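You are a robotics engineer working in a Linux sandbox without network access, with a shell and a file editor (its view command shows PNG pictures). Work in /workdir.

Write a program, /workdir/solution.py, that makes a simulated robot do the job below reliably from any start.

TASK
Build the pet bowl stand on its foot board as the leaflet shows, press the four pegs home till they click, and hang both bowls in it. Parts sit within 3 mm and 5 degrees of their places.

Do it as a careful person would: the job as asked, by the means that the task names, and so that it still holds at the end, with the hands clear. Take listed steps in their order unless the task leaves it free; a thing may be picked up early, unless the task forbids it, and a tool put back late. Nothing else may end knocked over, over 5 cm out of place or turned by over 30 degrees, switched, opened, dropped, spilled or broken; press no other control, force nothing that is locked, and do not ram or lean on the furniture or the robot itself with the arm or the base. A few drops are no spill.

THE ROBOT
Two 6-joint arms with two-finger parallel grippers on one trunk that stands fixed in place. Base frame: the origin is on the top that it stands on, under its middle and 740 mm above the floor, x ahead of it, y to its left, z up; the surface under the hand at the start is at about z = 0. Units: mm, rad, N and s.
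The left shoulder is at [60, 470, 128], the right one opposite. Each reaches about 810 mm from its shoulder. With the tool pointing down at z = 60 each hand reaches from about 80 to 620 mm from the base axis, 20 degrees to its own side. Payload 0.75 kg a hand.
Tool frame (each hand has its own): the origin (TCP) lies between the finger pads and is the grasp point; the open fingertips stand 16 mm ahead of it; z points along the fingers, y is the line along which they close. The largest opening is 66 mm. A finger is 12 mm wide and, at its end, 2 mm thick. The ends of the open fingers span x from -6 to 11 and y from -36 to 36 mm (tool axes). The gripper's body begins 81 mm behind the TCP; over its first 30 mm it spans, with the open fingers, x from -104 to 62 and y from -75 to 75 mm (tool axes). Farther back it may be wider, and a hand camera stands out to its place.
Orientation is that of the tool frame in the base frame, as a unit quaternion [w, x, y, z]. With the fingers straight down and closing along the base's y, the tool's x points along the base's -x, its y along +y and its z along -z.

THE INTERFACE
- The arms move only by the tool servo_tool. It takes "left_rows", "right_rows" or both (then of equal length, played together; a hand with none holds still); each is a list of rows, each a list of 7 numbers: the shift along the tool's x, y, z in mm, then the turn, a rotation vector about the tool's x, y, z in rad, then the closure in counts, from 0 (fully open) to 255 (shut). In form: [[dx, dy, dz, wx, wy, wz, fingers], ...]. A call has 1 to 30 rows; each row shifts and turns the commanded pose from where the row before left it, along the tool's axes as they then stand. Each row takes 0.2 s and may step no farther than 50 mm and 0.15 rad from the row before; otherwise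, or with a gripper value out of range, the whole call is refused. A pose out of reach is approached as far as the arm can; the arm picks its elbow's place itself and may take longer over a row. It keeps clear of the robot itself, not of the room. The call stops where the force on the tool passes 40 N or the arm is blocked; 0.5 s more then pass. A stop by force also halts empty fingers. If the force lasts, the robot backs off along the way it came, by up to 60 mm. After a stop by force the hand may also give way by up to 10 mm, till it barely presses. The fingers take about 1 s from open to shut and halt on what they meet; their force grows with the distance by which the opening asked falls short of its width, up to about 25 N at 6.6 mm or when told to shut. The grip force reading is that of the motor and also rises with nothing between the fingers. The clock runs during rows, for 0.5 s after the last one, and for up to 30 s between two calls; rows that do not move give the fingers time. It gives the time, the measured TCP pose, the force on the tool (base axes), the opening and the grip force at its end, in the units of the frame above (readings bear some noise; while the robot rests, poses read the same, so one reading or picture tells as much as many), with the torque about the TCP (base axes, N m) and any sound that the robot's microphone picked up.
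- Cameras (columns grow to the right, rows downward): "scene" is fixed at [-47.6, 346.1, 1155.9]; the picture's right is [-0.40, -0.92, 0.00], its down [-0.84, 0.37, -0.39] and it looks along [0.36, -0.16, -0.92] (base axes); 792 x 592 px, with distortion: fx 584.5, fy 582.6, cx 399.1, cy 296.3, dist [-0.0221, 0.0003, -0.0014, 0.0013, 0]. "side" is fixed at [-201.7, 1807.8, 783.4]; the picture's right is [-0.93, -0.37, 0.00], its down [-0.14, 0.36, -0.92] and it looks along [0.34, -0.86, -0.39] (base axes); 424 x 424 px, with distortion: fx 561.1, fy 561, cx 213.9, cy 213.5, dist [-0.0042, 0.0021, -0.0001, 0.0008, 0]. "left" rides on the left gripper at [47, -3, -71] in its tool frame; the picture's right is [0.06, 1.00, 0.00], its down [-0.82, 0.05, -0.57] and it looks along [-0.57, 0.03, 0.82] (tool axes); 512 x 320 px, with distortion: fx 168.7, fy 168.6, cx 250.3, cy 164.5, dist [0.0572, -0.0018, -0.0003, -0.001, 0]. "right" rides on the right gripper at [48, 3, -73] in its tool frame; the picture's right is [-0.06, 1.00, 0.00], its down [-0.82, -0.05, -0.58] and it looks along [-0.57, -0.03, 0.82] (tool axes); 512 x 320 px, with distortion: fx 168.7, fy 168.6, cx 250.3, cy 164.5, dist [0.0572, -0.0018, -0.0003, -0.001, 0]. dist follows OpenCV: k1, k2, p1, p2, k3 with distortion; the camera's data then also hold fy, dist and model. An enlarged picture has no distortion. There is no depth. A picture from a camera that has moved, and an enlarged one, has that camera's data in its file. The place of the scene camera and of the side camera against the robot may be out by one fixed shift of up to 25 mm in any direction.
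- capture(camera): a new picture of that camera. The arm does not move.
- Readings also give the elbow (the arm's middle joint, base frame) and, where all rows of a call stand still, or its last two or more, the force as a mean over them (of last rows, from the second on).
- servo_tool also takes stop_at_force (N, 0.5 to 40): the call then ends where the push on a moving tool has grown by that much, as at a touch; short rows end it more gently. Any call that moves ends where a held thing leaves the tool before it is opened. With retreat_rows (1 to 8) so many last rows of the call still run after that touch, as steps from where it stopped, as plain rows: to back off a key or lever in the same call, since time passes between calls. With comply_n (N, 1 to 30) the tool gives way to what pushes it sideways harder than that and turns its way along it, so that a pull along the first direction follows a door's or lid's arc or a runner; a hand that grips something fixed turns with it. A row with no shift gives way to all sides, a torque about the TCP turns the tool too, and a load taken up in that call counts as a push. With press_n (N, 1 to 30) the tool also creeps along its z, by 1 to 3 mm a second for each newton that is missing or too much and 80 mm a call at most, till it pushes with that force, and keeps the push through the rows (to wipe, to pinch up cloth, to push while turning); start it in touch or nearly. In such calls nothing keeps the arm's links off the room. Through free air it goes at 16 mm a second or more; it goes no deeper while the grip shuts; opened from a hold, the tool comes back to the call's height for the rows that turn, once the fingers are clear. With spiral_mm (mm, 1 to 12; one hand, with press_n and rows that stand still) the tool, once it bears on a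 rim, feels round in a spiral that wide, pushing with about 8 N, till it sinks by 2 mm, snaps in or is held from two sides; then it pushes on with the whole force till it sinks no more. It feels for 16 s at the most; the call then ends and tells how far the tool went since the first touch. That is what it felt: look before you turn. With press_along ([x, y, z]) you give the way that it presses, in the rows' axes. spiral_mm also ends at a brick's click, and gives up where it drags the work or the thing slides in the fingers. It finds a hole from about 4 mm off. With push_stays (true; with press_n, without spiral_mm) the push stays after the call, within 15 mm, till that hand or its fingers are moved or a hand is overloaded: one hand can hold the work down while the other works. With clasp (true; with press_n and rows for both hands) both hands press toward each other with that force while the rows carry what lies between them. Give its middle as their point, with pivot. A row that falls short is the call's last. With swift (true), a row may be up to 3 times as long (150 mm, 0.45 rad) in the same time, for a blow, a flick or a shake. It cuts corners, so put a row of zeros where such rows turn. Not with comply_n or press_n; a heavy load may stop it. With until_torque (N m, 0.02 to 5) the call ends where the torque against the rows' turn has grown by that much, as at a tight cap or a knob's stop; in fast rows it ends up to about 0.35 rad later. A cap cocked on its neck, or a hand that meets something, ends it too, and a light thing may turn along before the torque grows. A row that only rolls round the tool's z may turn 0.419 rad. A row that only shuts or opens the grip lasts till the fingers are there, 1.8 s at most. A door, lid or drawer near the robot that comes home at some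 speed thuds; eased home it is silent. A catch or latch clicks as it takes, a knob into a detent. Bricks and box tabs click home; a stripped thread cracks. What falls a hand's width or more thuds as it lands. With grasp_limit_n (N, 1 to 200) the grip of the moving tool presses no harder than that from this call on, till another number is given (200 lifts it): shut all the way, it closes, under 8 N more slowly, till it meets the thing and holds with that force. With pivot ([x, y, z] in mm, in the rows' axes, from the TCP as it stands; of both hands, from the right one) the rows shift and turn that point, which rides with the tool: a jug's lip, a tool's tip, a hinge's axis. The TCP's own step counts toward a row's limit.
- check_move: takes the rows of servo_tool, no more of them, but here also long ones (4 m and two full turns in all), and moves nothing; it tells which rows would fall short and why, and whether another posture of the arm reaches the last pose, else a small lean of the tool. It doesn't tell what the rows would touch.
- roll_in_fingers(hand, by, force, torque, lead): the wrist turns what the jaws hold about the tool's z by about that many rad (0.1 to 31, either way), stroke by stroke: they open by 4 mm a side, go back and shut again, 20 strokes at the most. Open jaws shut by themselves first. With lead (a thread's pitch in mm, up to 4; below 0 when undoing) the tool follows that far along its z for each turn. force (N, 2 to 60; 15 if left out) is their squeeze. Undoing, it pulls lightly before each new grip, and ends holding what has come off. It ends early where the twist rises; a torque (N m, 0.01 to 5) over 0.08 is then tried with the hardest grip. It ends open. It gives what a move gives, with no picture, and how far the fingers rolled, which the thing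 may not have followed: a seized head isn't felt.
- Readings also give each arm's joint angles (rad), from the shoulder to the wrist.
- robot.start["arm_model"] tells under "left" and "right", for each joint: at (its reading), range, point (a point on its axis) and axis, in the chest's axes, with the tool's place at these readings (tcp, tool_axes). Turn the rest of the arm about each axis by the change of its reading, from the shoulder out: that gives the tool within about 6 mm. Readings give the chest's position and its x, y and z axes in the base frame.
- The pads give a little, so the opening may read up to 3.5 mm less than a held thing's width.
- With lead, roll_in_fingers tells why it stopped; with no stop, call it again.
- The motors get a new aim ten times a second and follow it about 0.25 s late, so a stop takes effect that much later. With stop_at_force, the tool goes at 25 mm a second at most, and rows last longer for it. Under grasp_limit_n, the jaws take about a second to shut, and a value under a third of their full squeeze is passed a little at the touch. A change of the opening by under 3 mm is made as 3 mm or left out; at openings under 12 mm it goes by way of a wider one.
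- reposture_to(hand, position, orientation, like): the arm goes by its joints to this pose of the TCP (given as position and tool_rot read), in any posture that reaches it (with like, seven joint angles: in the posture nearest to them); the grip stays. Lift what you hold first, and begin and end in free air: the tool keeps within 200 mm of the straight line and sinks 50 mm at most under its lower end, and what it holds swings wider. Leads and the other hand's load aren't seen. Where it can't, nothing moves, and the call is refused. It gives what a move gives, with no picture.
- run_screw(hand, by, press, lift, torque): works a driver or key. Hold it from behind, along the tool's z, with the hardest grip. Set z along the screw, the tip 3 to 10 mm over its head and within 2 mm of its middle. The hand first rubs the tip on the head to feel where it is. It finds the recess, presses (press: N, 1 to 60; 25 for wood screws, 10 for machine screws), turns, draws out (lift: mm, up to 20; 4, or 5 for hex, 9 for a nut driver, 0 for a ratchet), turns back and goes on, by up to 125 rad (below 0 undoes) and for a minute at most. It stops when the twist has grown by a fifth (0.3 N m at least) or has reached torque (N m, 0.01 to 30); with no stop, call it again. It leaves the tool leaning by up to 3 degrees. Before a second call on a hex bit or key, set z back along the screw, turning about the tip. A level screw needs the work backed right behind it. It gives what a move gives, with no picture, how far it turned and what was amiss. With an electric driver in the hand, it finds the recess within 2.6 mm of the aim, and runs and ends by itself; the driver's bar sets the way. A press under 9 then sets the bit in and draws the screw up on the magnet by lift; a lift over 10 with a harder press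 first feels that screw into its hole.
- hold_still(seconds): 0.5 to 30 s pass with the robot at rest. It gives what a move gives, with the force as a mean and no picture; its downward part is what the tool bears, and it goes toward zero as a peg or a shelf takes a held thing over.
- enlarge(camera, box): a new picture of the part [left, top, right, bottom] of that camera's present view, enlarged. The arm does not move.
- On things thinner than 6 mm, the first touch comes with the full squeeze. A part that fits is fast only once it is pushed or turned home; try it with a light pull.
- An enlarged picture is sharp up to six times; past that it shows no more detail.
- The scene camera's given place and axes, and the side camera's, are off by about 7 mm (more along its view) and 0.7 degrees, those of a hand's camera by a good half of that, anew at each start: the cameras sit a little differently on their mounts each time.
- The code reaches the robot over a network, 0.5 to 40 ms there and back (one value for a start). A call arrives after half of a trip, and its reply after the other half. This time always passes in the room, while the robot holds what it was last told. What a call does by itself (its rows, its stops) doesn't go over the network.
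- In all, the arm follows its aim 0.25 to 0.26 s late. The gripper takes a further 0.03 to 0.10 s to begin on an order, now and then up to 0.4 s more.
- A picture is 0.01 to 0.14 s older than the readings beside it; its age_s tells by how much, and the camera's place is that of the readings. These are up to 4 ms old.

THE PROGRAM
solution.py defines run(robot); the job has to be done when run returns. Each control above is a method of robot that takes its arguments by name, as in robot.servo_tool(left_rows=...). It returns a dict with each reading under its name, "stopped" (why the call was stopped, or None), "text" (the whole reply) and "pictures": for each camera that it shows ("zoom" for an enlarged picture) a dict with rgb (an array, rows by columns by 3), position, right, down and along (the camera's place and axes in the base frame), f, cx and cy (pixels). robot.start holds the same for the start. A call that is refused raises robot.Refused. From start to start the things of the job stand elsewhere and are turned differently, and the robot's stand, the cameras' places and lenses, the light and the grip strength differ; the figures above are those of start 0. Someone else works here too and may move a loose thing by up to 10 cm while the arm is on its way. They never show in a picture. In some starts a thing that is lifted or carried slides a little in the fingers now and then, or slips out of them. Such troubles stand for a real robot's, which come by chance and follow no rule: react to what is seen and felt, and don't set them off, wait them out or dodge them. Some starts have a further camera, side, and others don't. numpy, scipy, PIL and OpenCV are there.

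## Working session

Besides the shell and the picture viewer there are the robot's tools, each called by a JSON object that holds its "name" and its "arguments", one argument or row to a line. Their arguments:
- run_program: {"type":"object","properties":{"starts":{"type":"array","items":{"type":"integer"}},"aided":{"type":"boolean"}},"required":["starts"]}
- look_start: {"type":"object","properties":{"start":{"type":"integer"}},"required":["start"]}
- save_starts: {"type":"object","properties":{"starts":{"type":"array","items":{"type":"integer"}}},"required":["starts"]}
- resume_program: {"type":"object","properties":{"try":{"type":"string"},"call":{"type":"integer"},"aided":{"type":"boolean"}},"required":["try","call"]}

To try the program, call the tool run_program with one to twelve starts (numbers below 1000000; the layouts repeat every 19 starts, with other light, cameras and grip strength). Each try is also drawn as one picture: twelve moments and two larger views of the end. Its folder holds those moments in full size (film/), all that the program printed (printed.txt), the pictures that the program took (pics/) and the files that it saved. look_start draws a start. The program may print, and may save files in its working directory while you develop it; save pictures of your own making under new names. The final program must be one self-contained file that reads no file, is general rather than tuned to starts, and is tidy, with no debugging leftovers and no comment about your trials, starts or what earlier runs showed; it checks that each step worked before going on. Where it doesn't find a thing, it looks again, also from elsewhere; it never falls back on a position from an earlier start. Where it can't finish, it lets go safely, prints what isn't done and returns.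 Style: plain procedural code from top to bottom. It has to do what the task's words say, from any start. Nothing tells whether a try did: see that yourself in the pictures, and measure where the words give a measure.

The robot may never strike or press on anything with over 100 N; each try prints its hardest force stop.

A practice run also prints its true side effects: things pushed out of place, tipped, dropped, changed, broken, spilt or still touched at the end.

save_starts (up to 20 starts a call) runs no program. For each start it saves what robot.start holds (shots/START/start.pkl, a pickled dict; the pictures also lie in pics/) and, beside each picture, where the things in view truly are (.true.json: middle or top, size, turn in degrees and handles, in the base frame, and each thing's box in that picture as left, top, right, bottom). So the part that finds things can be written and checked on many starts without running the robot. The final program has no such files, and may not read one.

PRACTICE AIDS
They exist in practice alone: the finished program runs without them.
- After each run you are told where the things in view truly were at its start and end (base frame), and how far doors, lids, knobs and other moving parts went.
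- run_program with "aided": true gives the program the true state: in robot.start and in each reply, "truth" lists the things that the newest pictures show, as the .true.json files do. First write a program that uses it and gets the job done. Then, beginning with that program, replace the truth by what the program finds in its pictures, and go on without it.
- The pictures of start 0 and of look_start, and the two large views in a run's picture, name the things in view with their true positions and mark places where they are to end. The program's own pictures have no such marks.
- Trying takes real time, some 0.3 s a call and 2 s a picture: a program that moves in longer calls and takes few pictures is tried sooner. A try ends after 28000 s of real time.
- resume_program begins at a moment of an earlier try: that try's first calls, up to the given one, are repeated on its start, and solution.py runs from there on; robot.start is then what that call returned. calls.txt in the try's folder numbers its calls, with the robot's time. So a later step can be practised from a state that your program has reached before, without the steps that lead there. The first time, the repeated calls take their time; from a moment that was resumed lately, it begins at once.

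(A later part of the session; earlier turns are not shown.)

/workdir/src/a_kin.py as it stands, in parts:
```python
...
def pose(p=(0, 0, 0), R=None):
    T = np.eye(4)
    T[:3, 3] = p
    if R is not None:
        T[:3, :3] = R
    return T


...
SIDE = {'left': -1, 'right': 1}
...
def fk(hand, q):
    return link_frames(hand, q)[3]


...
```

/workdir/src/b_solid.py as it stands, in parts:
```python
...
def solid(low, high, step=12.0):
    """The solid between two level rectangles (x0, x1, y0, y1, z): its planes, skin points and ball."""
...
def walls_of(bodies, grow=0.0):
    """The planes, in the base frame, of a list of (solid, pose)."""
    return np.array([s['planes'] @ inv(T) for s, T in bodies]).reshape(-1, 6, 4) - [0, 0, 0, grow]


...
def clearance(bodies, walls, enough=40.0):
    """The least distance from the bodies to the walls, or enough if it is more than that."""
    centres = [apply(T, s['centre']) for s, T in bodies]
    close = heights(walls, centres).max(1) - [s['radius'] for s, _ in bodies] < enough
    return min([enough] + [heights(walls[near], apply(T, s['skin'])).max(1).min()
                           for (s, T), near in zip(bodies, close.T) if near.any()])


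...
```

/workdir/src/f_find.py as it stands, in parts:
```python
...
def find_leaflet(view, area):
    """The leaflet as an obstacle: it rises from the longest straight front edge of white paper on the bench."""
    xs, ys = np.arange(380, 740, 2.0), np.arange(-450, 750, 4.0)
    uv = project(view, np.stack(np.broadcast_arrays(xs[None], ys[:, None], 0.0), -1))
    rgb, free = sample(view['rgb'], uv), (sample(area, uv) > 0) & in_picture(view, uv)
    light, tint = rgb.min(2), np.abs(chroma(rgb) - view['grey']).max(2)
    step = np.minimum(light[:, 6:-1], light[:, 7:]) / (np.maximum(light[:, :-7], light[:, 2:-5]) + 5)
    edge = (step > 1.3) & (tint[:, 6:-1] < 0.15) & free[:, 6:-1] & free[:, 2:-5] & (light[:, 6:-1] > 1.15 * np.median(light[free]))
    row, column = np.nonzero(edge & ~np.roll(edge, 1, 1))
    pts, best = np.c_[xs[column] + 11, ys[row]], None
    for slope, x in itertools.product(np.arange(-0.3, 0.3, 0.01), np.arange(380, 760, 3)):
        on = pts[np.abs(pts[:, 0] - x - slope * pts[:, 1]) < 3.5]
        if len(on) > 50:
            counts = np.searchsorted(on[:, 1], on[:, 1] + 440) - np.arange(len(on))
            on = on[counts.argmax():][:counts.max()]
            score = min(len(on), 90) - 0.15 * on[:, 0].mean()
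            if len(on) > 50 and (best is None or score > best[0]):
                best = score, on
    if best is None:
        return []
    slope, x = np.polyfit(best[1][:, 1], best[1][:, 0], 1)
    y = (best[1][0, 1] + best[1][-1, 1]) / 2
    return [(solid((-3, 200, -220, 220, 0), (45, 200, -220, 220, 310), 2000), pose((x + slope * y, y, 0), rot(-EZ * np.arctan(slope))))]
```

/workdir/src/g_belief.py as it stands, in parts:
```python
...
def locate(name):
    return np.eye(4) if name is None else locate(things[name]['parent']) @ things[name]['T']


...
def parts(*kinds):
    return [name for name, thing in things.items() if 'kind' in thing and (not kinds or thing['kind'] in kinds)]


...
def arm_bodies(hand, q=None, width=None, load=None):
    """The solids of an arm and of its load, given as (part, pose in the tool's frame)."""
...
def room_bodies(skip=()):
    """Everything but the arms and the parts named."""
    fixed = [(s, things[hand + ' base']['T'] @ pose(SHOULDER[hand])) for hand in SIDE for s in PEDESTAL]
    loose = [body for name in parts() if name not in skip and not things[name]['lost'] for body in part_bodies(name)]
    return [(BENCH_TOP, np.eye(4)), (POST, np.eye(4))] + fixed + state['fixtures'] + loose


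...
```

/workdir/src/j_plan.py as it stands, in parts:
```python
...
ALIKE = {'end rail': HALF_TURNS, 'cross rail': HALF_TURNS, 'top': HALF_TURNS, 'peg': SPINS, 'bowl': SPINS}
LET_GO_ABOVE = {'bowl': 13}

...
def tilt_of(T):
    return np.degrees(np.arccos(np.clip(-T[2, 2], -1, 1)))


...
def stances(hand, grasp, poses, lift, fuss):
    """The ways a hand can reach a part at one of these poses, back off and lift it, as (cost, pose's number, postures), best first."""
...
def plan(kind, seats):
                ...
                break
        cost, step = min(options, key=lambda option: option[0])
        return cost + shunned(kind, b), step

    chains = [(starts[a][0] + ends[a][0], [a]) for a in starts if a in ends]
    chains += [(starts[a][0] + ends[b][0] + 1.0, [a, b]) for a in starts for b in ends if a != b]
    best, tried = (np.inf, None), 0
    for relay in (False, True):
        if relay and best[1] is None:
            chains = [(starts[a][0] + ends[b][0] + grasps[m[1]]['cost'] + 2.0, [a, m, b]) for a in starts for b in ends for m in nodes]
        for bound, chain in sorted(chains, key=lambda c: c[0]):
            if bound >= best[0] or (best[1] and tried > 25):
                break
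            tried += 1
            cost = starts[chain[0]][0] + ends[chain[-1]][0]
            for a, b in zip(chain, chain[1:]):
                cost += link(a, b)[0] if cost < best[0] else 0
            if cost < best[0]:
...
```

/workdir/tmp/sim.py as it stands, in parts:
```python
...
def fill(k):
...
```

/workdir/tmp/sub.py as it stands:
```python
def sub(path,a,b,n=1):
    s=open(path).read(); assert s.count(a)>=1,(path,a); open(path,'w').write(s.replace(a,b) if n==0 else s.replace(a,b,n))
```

View /workdir/tmp/a.png

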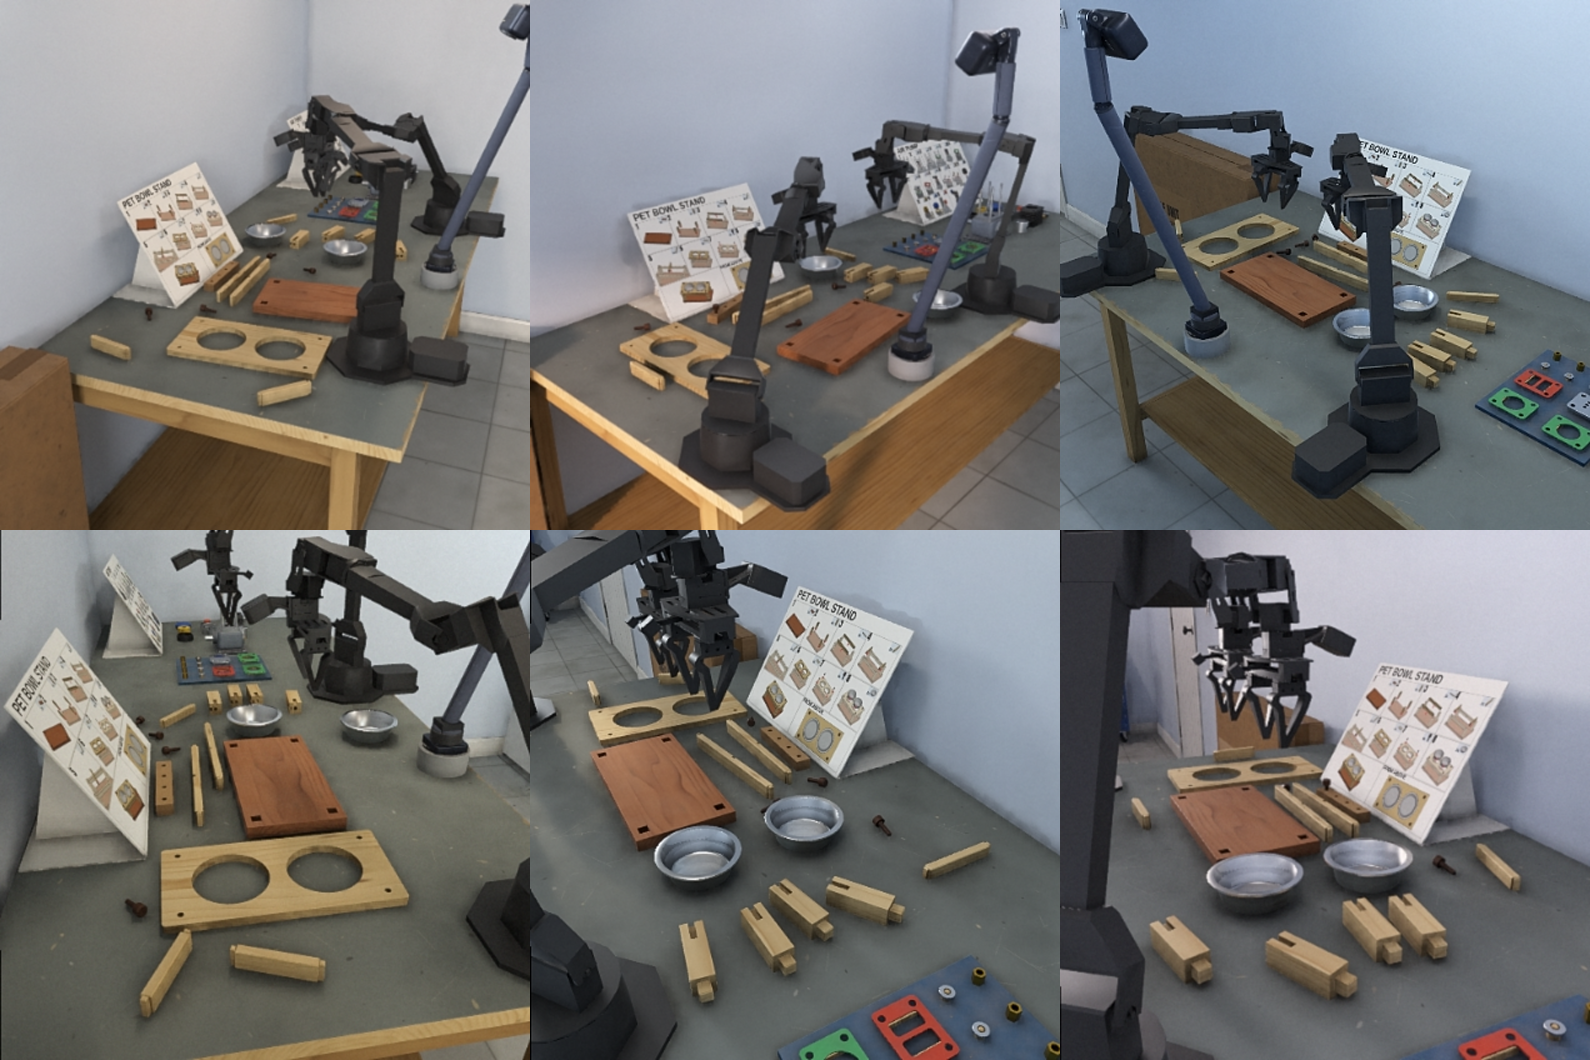

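```bash
cd /workdir && python3 - <<'EOF'
exec(open('tmp/sub.py').read())
sub('src/f_find.py',"solid((-3, 200, -220, 220, 0), (45, 200, -220, 220, 310), 2000)","solid((-4, 180, -213, 213, 0), (135, 180, -213, 213, 262), 2000)")
EOF
cat > tmp/t.py <<'EOF'
exec(open('tmp/sim.py').read().split("if __name__")[0])
np.set_printoptions(precision=1)
for k in (0,3):
  fill(k)
  for n in parts('peg'):
    walls=walls_of(room_bodies([n])); print(k,n,locate(n)[:3,3],locate(n)[:3,2])
    for g in GRASPS['peg']:
      for h in SIDE:
        for c,i,qs in stances(h,g,[locate(n)@pose(R=R) for R in SPINS],50,.4)[:2]:
            b=arm_bodies(h,qs[0],36); T=fk(h,qs[0]); print('  ',h,round(tilt_of(g['T'])),i,'tilt %.0f roll %.2f'%(tilt_of(T),T[2,1]),round(c,2),clearance(b[2:10],walls).round(1),round(clearance(b[1:2]+b[10:],walls),1))
EOF
python3 tmp/t.py
```

```text
0 peg 1 [626.  483.    7.6] [ 0.9 -0.5  0.2]
   left 80 13 tilt 15 roll -0.25 0.47 -10.0 -20.1
   left 80 12 tilt 0 roll 0.00 1.29 -4.4 1.1
   left 80 1 tilt 15 roll 0.25 0.54 -15.1 -49.8
   left 100 12 tilt 20 roll 0.00 0.18 3.8 15.3
   left 100 11 tilt 25 roll 0.25 0.33 -1.0 34.6
   left 100 0 tilt 20 roll -0.00 0.08 2.7 -12.3
   left 100 1 tilt 25 roll 0.25 0.28 -2.9 -13.4
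   left 120 11 tilt 43 roll 0.25 0.55 -1.6 3.7
   left 120 12 tilt 40 roll 0.00 0.69 3.1 1.4
   left 120 23 tilt 43 roll -0.25 0.54 -1.7 25.2
   left 120 0 tilt 40 roll 0.00 0.65 3.1 24.9
0 peg 2 [351.   69.    7.6] [ 0.4 -0.9  0.2]
   right 42 12 tilt 38 roll 0.00 0.29 3.1 22.7
   right 42 13 tilt 40 roll -0.25 0.45 -1.6 9.3
   right 42 0 tilt 38 roll -0.00 0.29 3.2 7.3
   right 42 1 tilt 40 roll 0.25 0.45 -1.6 4.3
   right 60 13 tilt 24 roll -0.25 0.25 -1.0 20.5
   right 60 12 tilt 20 roll 0.00 0.63 3.8 27.9
   right 60 1 tilt 24 roll 0.25 0.25 -0.9 21.2
   right 60 0 tilt 20 roll 0.00 0.48 3.8 25.6
   left 80 11 tilt 15 roll 0.25 0.32 0.4 40.0
   right 80 13 tilt 15 roll -0.25 0.67 0.4 39.4
   left 80 0 tilt 0 roll -0.00 0.0 5.2 40.0
   left 80 1 tilt 15 roll 0.25 0.17 0.4 39.5
   right 80 1 tilt 15 roll 0.25 0.56 0.4 39.5
   left 100 12 tilt 20 roll 0.00 0.34 3.8 40.0
   left 100 11 tilt 25 roll 0.25 0.36 -1.0 33.0
   left 100 0 tilt 20 roll -0.00 0.13 3.8 40.0
   left 100 23 tilt 25 roll -0.25 0.25 -1.0 39.9
   left 120 11 tilt 43 roll 0.25 1.1 -1.6 -11.7
   left 120 23 tilt 43 roll -0.25 1.06 -1.7 20.4
0 peg 3 [489.    5.    7.6] [-0.8 -0.6  0.2]
   right 42 13 tilt 40 roll -0.25 0.74 -1.6 17.6
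   right 42 12 tilt 38 roll 0.00 0.82 3.1 18.9
   right 42 1 tilt 40 roll 0.25 0.89 -1.6 1.0
   right 42 0 tilt 38 roll -0.00 1.02 3.2 1.9
   left 60 13 tilt 24 roll -0.25 1.66 -1.0 33.7
   right 60 11 tilt 24 roll 0.25 0.33 -1.0 27.2
   right 60 12 tilt 20 roll 0.00 0.4 3.8 31.8
   left 60 1 tilt 24 roll 0.25 1.75 -0.9 18.1
   right 60 1 tilt 24 roll 0.25 0.69 -0.9 18.1
   left 80 13 tilt 15 roll -0.25 1.25 0.4 40.0
   left 80 1 tilt 15 roll 0.25 1.26 0.4 40.0
   left 100 13 tilt 25 roll -0.25 1.55 -1.0 34.2
   left 100 1 tilt 25 roll 0.25 1.49 -1.0 28.2
3 peg 1 [602.  331.    7.6] [-0.1 -1.   0.2]
   left 42 13 tilt 40 roll -0.25 0.91 -1.6 4.8
   left 42 1 tilt 40 roll 0.25 0.99 -1.6 -27.2
   left 60 13 tilt 24 roll -0.25 0.28 -1.0 25.0
   left 60 12 tilt 20 roll 0.00 1.59 3.8 22.9
   left 60 1 tilt 24 roll 0.25 0.25 -0.9 -2.3
   left 80 13 tilt 15 roll -0.25 0.17 0.4 40.0
   left 80 12 tilt 0 roll 0.00 0.6 5.2 40.0
   left 80 1 tilt 15 roll 0.25 0.17 0.4 24.6
   left 80 0 tilt 0 roll -0.00 0.66 5.2 5.5
   left 100 13 tilt 25 roll -0.25 0.25 -1.0 29.0
   left 100 12 tilt 20 roll 0.00 0.3 3.8 37.8
   left 100 1 tilt 25 roll 0.25 0.25 -1.0 36.7
   left 100 0 tilt 20 roll 0.00 0.32 3.8 40.0
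   left 120 12 tilt 40 roll 0.00 0.43 3.1 13.9
   left 120 13 tilt 43 roll -0.25 0.52 -1.6 5.3
   left 120 0 tilt 40 roll -0.00 0.43 3.1 29.7
   left 120 1 tilt 43 roll 0.25 0.55 -1.7 18.5
3 peg 2 [ 576.  -245.     7.6] [ 0.3 -0.9  0.2]
   right 42 13 tilt 40 roll -0.25 0.48 -1.6 29.1
   right 42 12 tilt 38 roll 0.00 0.8 3.1 32.4
   right 42 1 tilt 40 roll 0.25 0.45 -4.6 14.9
   right 42 0 tilt 38 roll -0.00 0.81 1.6 20.5
   right 60 13 tilt 24 roll -0.25 0.25 -1.0 19.6
   right 60 12 tilt 20 roll 0.00 0.53 3.8 14.8
   right 60 1 tilt 24 roll 0.25 0.25 -0.9 27.0
   right 60 0 tilt 20 roll 0.00 0.53 3.8 22.5
   right 80 13 tilt 15 roll -0.25 0.17 0.4 6.6
   right 80 12 tilt 0 roll 0.00 0.64 -9.2 -17.2
   right 80 1 tilt 15 roll 0.25 0.17 0.4 7.3
   right 80 0 tilt 0 roll -0.00 0.61 -6.8 -9.0
   right 100 13 tilt 25 roll -0.25 0.25 -6.9 6.5
   right 100 12 tilt 20 roll 0.00 1.23 -17.6 -23.0
   right 100 1 tilt 25 roll 0.25 0.25 -4.2 6.6
   right 100 0 tilt 20 roll 0.00 1.16 -14.7 -22.7
   right 120 13 tilt 43 roll -0.25 0.49 -13.4 -1.6
   right 120 1 tilt 43 roll 0.25 0.53 -9.8 0.2
3 peg 3 [ 542.  -162.     7.6] [-1.   0.2  0.2]
   right 42 12 tilt 38 roll 0.00 0.29 1.8 9.1
   right 42 13 tilt 40 roll -0.25 0.45 -1.7 6.1
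   right 42 0 tilt 38 roll -0.00 0.29 -2.8 -3.5
   right 42 1 tilt 40 roll 0.25 0.45 -6.8 -9.1
   right 60 12 tilt 20 roll 0.00 0.08 3.8 33.8
   right 60 11 tilt 24 roll 0.25 0.3 -1.0 28.0
   right 60 0 tilt 20 roll -0.00 0.1 3.8 25.9
   right 60 1 tilt 24 roll 0.25 0.3 -0.9 30.7
   right 80 11 tilt 15 roll 0.25 0.17 0.4 -9.3
   right 80 12 tilt 0 roll 0.00 0.76 5.2 -16.1
   right 80 23 tilt 15 roll -0.25 0.26 0.4 22.2
   right 80 0 tilt 0 roll 0.00 0.61 5.2 17.6
   right 100 23 tilt 25 roll -0.25 1.78 -1.0 -10.4
```

```bash
cd /workdir && python3 - <<'EOF'
exec(open('tmp/sub.py').read())
sub('src/j_plan.py',"LET_GO_ABOVE = {'bowl': 13}","LET_GO_ABOVE = {'peg': 6, 'bowl': 13}")
sub('src/j_plan.py',"""        if relay and best[1] is None:
            chains""","""        if relay:
            tried = 0
            chains""")
EOF
export OMP_NUM_THREADS=1 OPENBLAS_NUM_THREADS=1; (timeout 560 python3 tmp/sim.py 0 1 2 3 4 5 6 7 8 > tmp/o1.txt 2>&1 &  timeout 560 python3 tmp/sim.py 9 10 11 12 13 14 15 16 17 18 > tmp/o2.txt 2>&1; wait); cat tmp/o1.txt tmp/o2.txt
```

```text
0 1 |le R0 c1.0 pass >L0 |le R0 c1.1 pass >L0 |le R0 c1.1 pass >L0 |le R0 c1.1 pass >L0 |lo L0 c0.6 >L0 |lo L20 c0.8 >L20 |en L0 c0.0 >L0 |en L20 c0.4 >L20 |cr R20 c1.0 put |cr L0 c0.0 >L0 |to L0 c0.0 >L0 |pe R38 c2.2 >R42 |pe L15 c4.3 put |pe L38 c2.0 >L42 |pe L20 c4.7 put |pe L0 c2.8 put |pe L38 c2.0 >L42 |bo L0 c0.0 >L0 |bo R15 c0.9 put |bo L0 c0.0 >L0 20s
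1 1 |le R0 c1.0 pass >L0 |le R0 c1.0 pass >L0 |le R0 c2.7 pass >L35 |le R0 c2.9 pass >L35 |lo R20 c1.0 put |lo R0 c0.0 >R0 |lo R20 c0.8 >R20 |en L0 c0.0 >L0 NONE(end rail) |cr R0 c0.0 >R0 |to L12 c0.5 >L12 |pe L20 c0.4 >L20 |pe L20 c3.1 put |pe L38 c1.6 >L42 |pe L15 c3.7 put |pe L38 c1.9 >L42 |bo R0 c0.0 >R0 |bo R0 c0.0 >R0 16s
2 1 |le R0 c1.0 pass >L0 |le R0 c1.1 pass >L0 |le R0 c1.4 pass >L20 |le R20 c2.1 pass >L35 |lo L20 c0.4 >L20 |lo R35 c3.7 pass >L0 |en L0 c0.0 >L0 |en L0 c3.4 put |en L20 c3.0 pass >R0 |cr R20 c3.0 >R20 |to L0 c0.0 >L0 |pe L38 c2.2 >L42 |pe L0 c2.9 put |pe L38 c1.6 >L42 |pe L20 c2.6 put |pe L38 c1.7 >L42 |bo R0 c0.0 >R0 |bo R28 c2.6(6s) put |bo L15 c0.2 >L15 34s
3 1 |le R0 c1.0 pass >L0 |le R0 c1.1 pass >L0 |le R0 c2.5 pass >L35 |le R35 c3.4 pass >L50 |lo L20 c1.4 >L20 |lo R20 c2.8 put |lo L20 c0.4 >L20 |en L0 c0.0 >L0 |en L0 c0.8 put |en R0 c0.0 >R0 |cr R20 c0.8 >R20 |to L12 c0.3 >L12 |pe R38 c2.1 >R42 |pe L20 c2.9 put |pe L38 c1.6 >L42 NONE(peg) |bo R0 c0.0 >R0 |bo R28 c1.1 >R28 15s
4 1 |le R0 c1.0 pass >L0 |le R0 c1.0 pass >L0 |le R20 c2.2 pass >L35 |le R0 c4.8 pass >L50 |lo L20 c0.4 >L20 |lo L35 c4.4(3s) pass pass >L20 |en L0 c0.0 >L0 |en L20 c4.5 pass >R0 |cr R20 c0.4 >R20 |to L12 c0.5 >L12 |pe R38 c1.9 >R42 |pe R0 c3.1 put |pe R20 c3.5 put |pe R38 c2.0 >R42 |pe L20 c3.2 put |pe L38 c1.6 >L42 |bo R0 c0.0 >R0 |bo R15 c0.2 >R15 27s
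5 1 |le R0 c1.0 pass >L0 |le R0 c1.1 pass >L0 |le R0 c2.0 pass >L20 |le R20 c2.1 pass >L35 |lo L0 c0.0 >L0 |lo L0 c0.7 >L0 |en L0 c0.0 >L0 |en L35 c3.5 >L35 |cr R35 c2.5 pass >L0 |to L0 c0.0 >L0 |pe L20 c0.4 >L20 |pe L15 c3.4 put |pe L0 c3.1 put |pe L0 c3.1 put |pe L0 c3.1 put |pe L0 c3.1 put |pe L0 c3.1 put |pe L0 c3.1 put |pe L0 c3.1 put |pe L0 c3.1 put |pe L0 c3.1 put |pe L0 c3.1 put |pe L0 c3.1 put |pe L0 c3.1 put |pe L0 c3.1 put |pe L0 c3.1 put |pe L0 c3.1 put |pe L0 c3.1 put |pe L0 c3.1 put |pe L0 c3.1 put |pe L0 c3.1 put |pe L0 c3.1 put |pe L0 c3.1 put |pe L0 c3.1 put |pe L0 c3.1 put |pe L0 c3.1 put |pe L0 c3.1 put |pe L0 c3.1 put |pe L0 c3.1 put |pe L0 c3.1 put |pe L0 c3.1 put |pe L0 c3.1 put |pe L0 c3.1 put |bo R15 c0.3 130s
6 1 |le R0 c1.0 pass >L0 |le R0 c1.0 pass >L0 |le R0 c1.1 pass >L0 |le R0 c1.5 pass >L20 |lo L0 c0.0 >L0 |lo L20 c0.9 >L20 |en L0 c0.0 >L0 |en L20 c0.4 >L20 |cr R35 c2.2 put |cr L20 c0.5 >L20 |to L0 c0.0 >L0 |pe L20 c2.5 put |pe L38 c1.6 >L42 |pe R0 c3.2 put |pe R38 c1.6 >R42 |pe R15 c6.7 put |pe L40 c4.2 put |pe L38 c1.8 >L42 |bo R15 c0.2 >R15 |bo R28 c2.1(7s) put |bo L0 c0.0 >L0 34s
7 1 |le R0 c1.0 pass >L0 |le R0 c1.1 pass >L0 |le R0 c1.1 pass >L0 |le R20 c1.8 pass >L20 |lo L0 c0.0 >L0 |lo L0 c0.0 >L0 |en L0 c0.0 >L0 |en L0 c0.1 >L0 |cr R20 c1.4 put |cr L0 c0.0 >L0 |to L0 c0.0 >L0 |pe L38 c2.0 >L42 |pe L38 c2.0 >L42 |pe L20 c2.6 put |pe L38 c1.6 >L42 |bo L0 c0.0 >L0 |bo R15 c0.9 put |bo L0 c0.0 >L0 13s
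8 1 |le R0 c1.0 pass >L0 |le R0 c1.0 pass >L0 |le R0 c1.1 pass >L0 |le R0 c1.3 pass >L0 |lo L0 c0.0 >L0 |lo L0 c0.0 >L0 |en L0 c0.0 >L0 |en L0 c0.0 >L0 |cr R0 c0.8 put |cr L0 c0.0 >L0 |to L0 c0.0 >L0 NONE(peg) NONE(peg) NONE(peg) |bo L15 c0.3 >L15 |bo R28 c2.0 put |bo L0 c0.0 >L0 8s
9 1 |le R0 c1.0 pass >L0 |le R0 c1.0 pass >L0 |le R0 c1.0 pass >L0 |le R0 c1.5 pass >L20 |lo L0 c0.3 >L0 |lo L20 c0.5 >L20 |en L0 c0.0 >L0 |en L0 c0.2 >L0 |cr R20 c1.0 put |cr L0 c0.0 >L0 |to L0 c0.0 >L0 |pe L20 c0.4 >L20 |pe L0 c0.0 >L0 |pe L38 c1.6 >L42 |bo L0 c0.0 >L0 |bo R0 c0.8 put |bo L0 c0.0 >L0 9s
10 1 |le R0 c1.0 pass >L0 |le R0 c1.0 pass >L0 |le R0 c1.5 pass >L20 |le R0 c2.2 pass >L35 |lo L0 c0.1 >L0 |lo L20 c2.3 put |lo L20 c0.8 >L20 |en L0 c0.0 >L0 |en L0 c2.1 put |en R0 c0.6 >R0 |cr R0 c1.8 put |cr L0 c0.6 >L0 |to L0 c0.0 >L0 |pe L0 c2.4 put |pe L38 c1.6 >L42 |pe L20 c2.6 put |pe L38 c1.7 >L42 |pe L0 c2.9 put |pe L38 c1.7 >L42 |bo R0 c0.0 >R0 |bo R15 c1.7(6s) put |bo L0 c0.0 >L0 32s
11 1 |le R0 c1.1 pass >L0 |le R0 c1.1 pass >L0 |le R20 c2.0 pass >L20 |le R20 c2.2 pass >L35 |lo L20 c1.6 >L20 |lo L20 c1.7 >L20 |en L20 c0.4 >L20 |en L20 c1.3 >L20 |cr R20 c0.4 >R20 |to L0 c0.0 >L0 |pe L20 c1.1 >L20 |pe L15 c3.1 put |pe L38 c1.6 >L42 NONE(peg) |bo R0 c0.0 >R0 |bo R15 c0.2 >R15 9s
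12 1 |le R0 c1.0 pass >L0 |le R0 c1.0 pass >L0 |le R0 c1.5 pass >L20 |le R20 c2.1 pass >L35 |lo L0 c0.5 >L0 |lo L20 c0.6 >L20 |en L0 c0.0 >L0 |en L20 c1.1 >L20 |cr R20 c1.3 put |cr L0 c0.0 >L0 |to L0 c0.0 >L0 |pe R38 c1.9 >R42 |pe R38 c2.0 >R42 |pe R40 c6.4 put |pe R38 c4.4 put |pe L38 c2.3 >L42 |bo R15 c0.5 >R15 |bo R28 c1.2(6s) put(8s) |bo R28 c1.2(7s) put |bo L0 c0.0 >L0 38s
13 1 |le R0 c1.0 pass >L0 |le R0 c1.0 pass >L0 |le R20 c2.1 pass >L35 |le R0 c3.7 pass >L50 |lo R20 c0.4 >R20 |lo L20 c3.6 put |lo L20 c0.9 >L20 |en L0 c0.0 >L0 |en L0 c1.9 put |en R0 c0.4 >R0 |cr R20 c0.4 >R20 |to L12 c0.1 >L12 |pe L38 c1.8 >L42 |pe R38 c3.3 >R42 NONE(peg) |bo R0 c0.0 >R0 |bo R28 c0.8 >R28 11s
14 1 |le R0 c1.0 pass >L0 |le R0 c1.0 pass >L0 |le R0 c1.1 pass >L0 |le R20 c1.4 pass >L20 |lo L0 c0.0 >L0 |lo L0 c0.0 >L0 |en L0 c0.0 >L0 |en L0 c0.1 >L0 |cr R0 c1.2 put |cr L20 c0.4 >L20 |to L0 c0.0 >L0 |pe R38 c1.7 >R42 |pe L0 c3.2 put |pe L38 c1.6 >L42 |pe L20 c4.7 put |pe L0 c3.6 put |pe L38 c1.6 >L42 |bo L15 c0.3 >L15 |bo R0 c1.0(7s) put |bo L0 c0.1 >L0 28s
15 1 |le R0 c1.0 pass >L0 |le R0 c1.0 pass >L0 |le R0 c1.5 pass >L20 NONE(leg) |lo L0 c0.0 >L0 |lo R35 c2.6 put |lo L0 c0.9 >L0 |en L0 c0.0 >L0 |en L20 c1.5 put |en R20 c0.4 >R20 |cr R20 c1.4 put |cr L20 c0.5 >L20 |to L0 c0.0 >L0 |pe L0 c2.4 put |pe L38 c1.6 >L42 |pe L0 c2.7 put |pe L38 c1.6 >L42 |pe R38 c3.0 >R42 |bo R0 c0.0 >R0 |bo R0 c1.0 put |bo L0 c0.1 >L0 24s
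16 1 |le R0 c1.0 pass >L0 |le R0 c1.0 pass >L0 |le R0 c1.7 pass >L0 |le R0 c1.7 pass >L20 |lo L0 c0.0 >L0 |lo L0 c0.0 >L0 |en L0 c0.0 >L0 |en L0 c2.6 >L0 |cr R20 c2.6 pass >L0 |to L0 c0.0 >L0 |pe L20 c1.1 >L20 |pe R15 c2.9 put |pe R38 c1.6 >R42 NONE(peg) |bo R15 c0.3 >R15 |bo R15 c1.6(7s) put |bo L0 c0.0 >L0 27s
17 1 |le R0 c1.0 pass >L0 |le R0 c1.0 pass >L0 |le R0 c1.4 pass >L20 |le R0 c1.8 pass >L20 |lo L0 c0.0 >L0 |lo L20 c0.4 >L20 |en L0 c0.0 >L0 |en L35 c2.3 >L35 |cr R0 c2.3 pass >L0 |to L0 c0.0 >L0 |pe L0 c2.4 put |pe L38 c1.6 >L42 |pe R20 c4.0 put |pe R38 c1.7 >R42 |pe R40 c5.4 put |pe R38 c1.7 >R42 |bo R0 c0.0 >R0 |bo R28 c2.5(7s) put |bo L28 c0.7 >L28 34s
18 1 |le R0 c1.0 pass >L0 |le R0 c1.0 pass >L0 |le R0 c1.5 pass >L20 |le R0 c1.7 pass >L20 |lo L0 c0.4 >L0 |lo L20 c0.4 >L20 |en L0 c0.0 >L0 NONE(end rail) |cr R35 c2.7 pass >L0 |to L0 c0.0 >L0 |pe L38 c1.6 >L42 NONE(peg) NONE(peg) |bo R0 c0.0 >R0 |bo R28 c1.5(6s) put |bo L0 c0.0 >L0 17s
```

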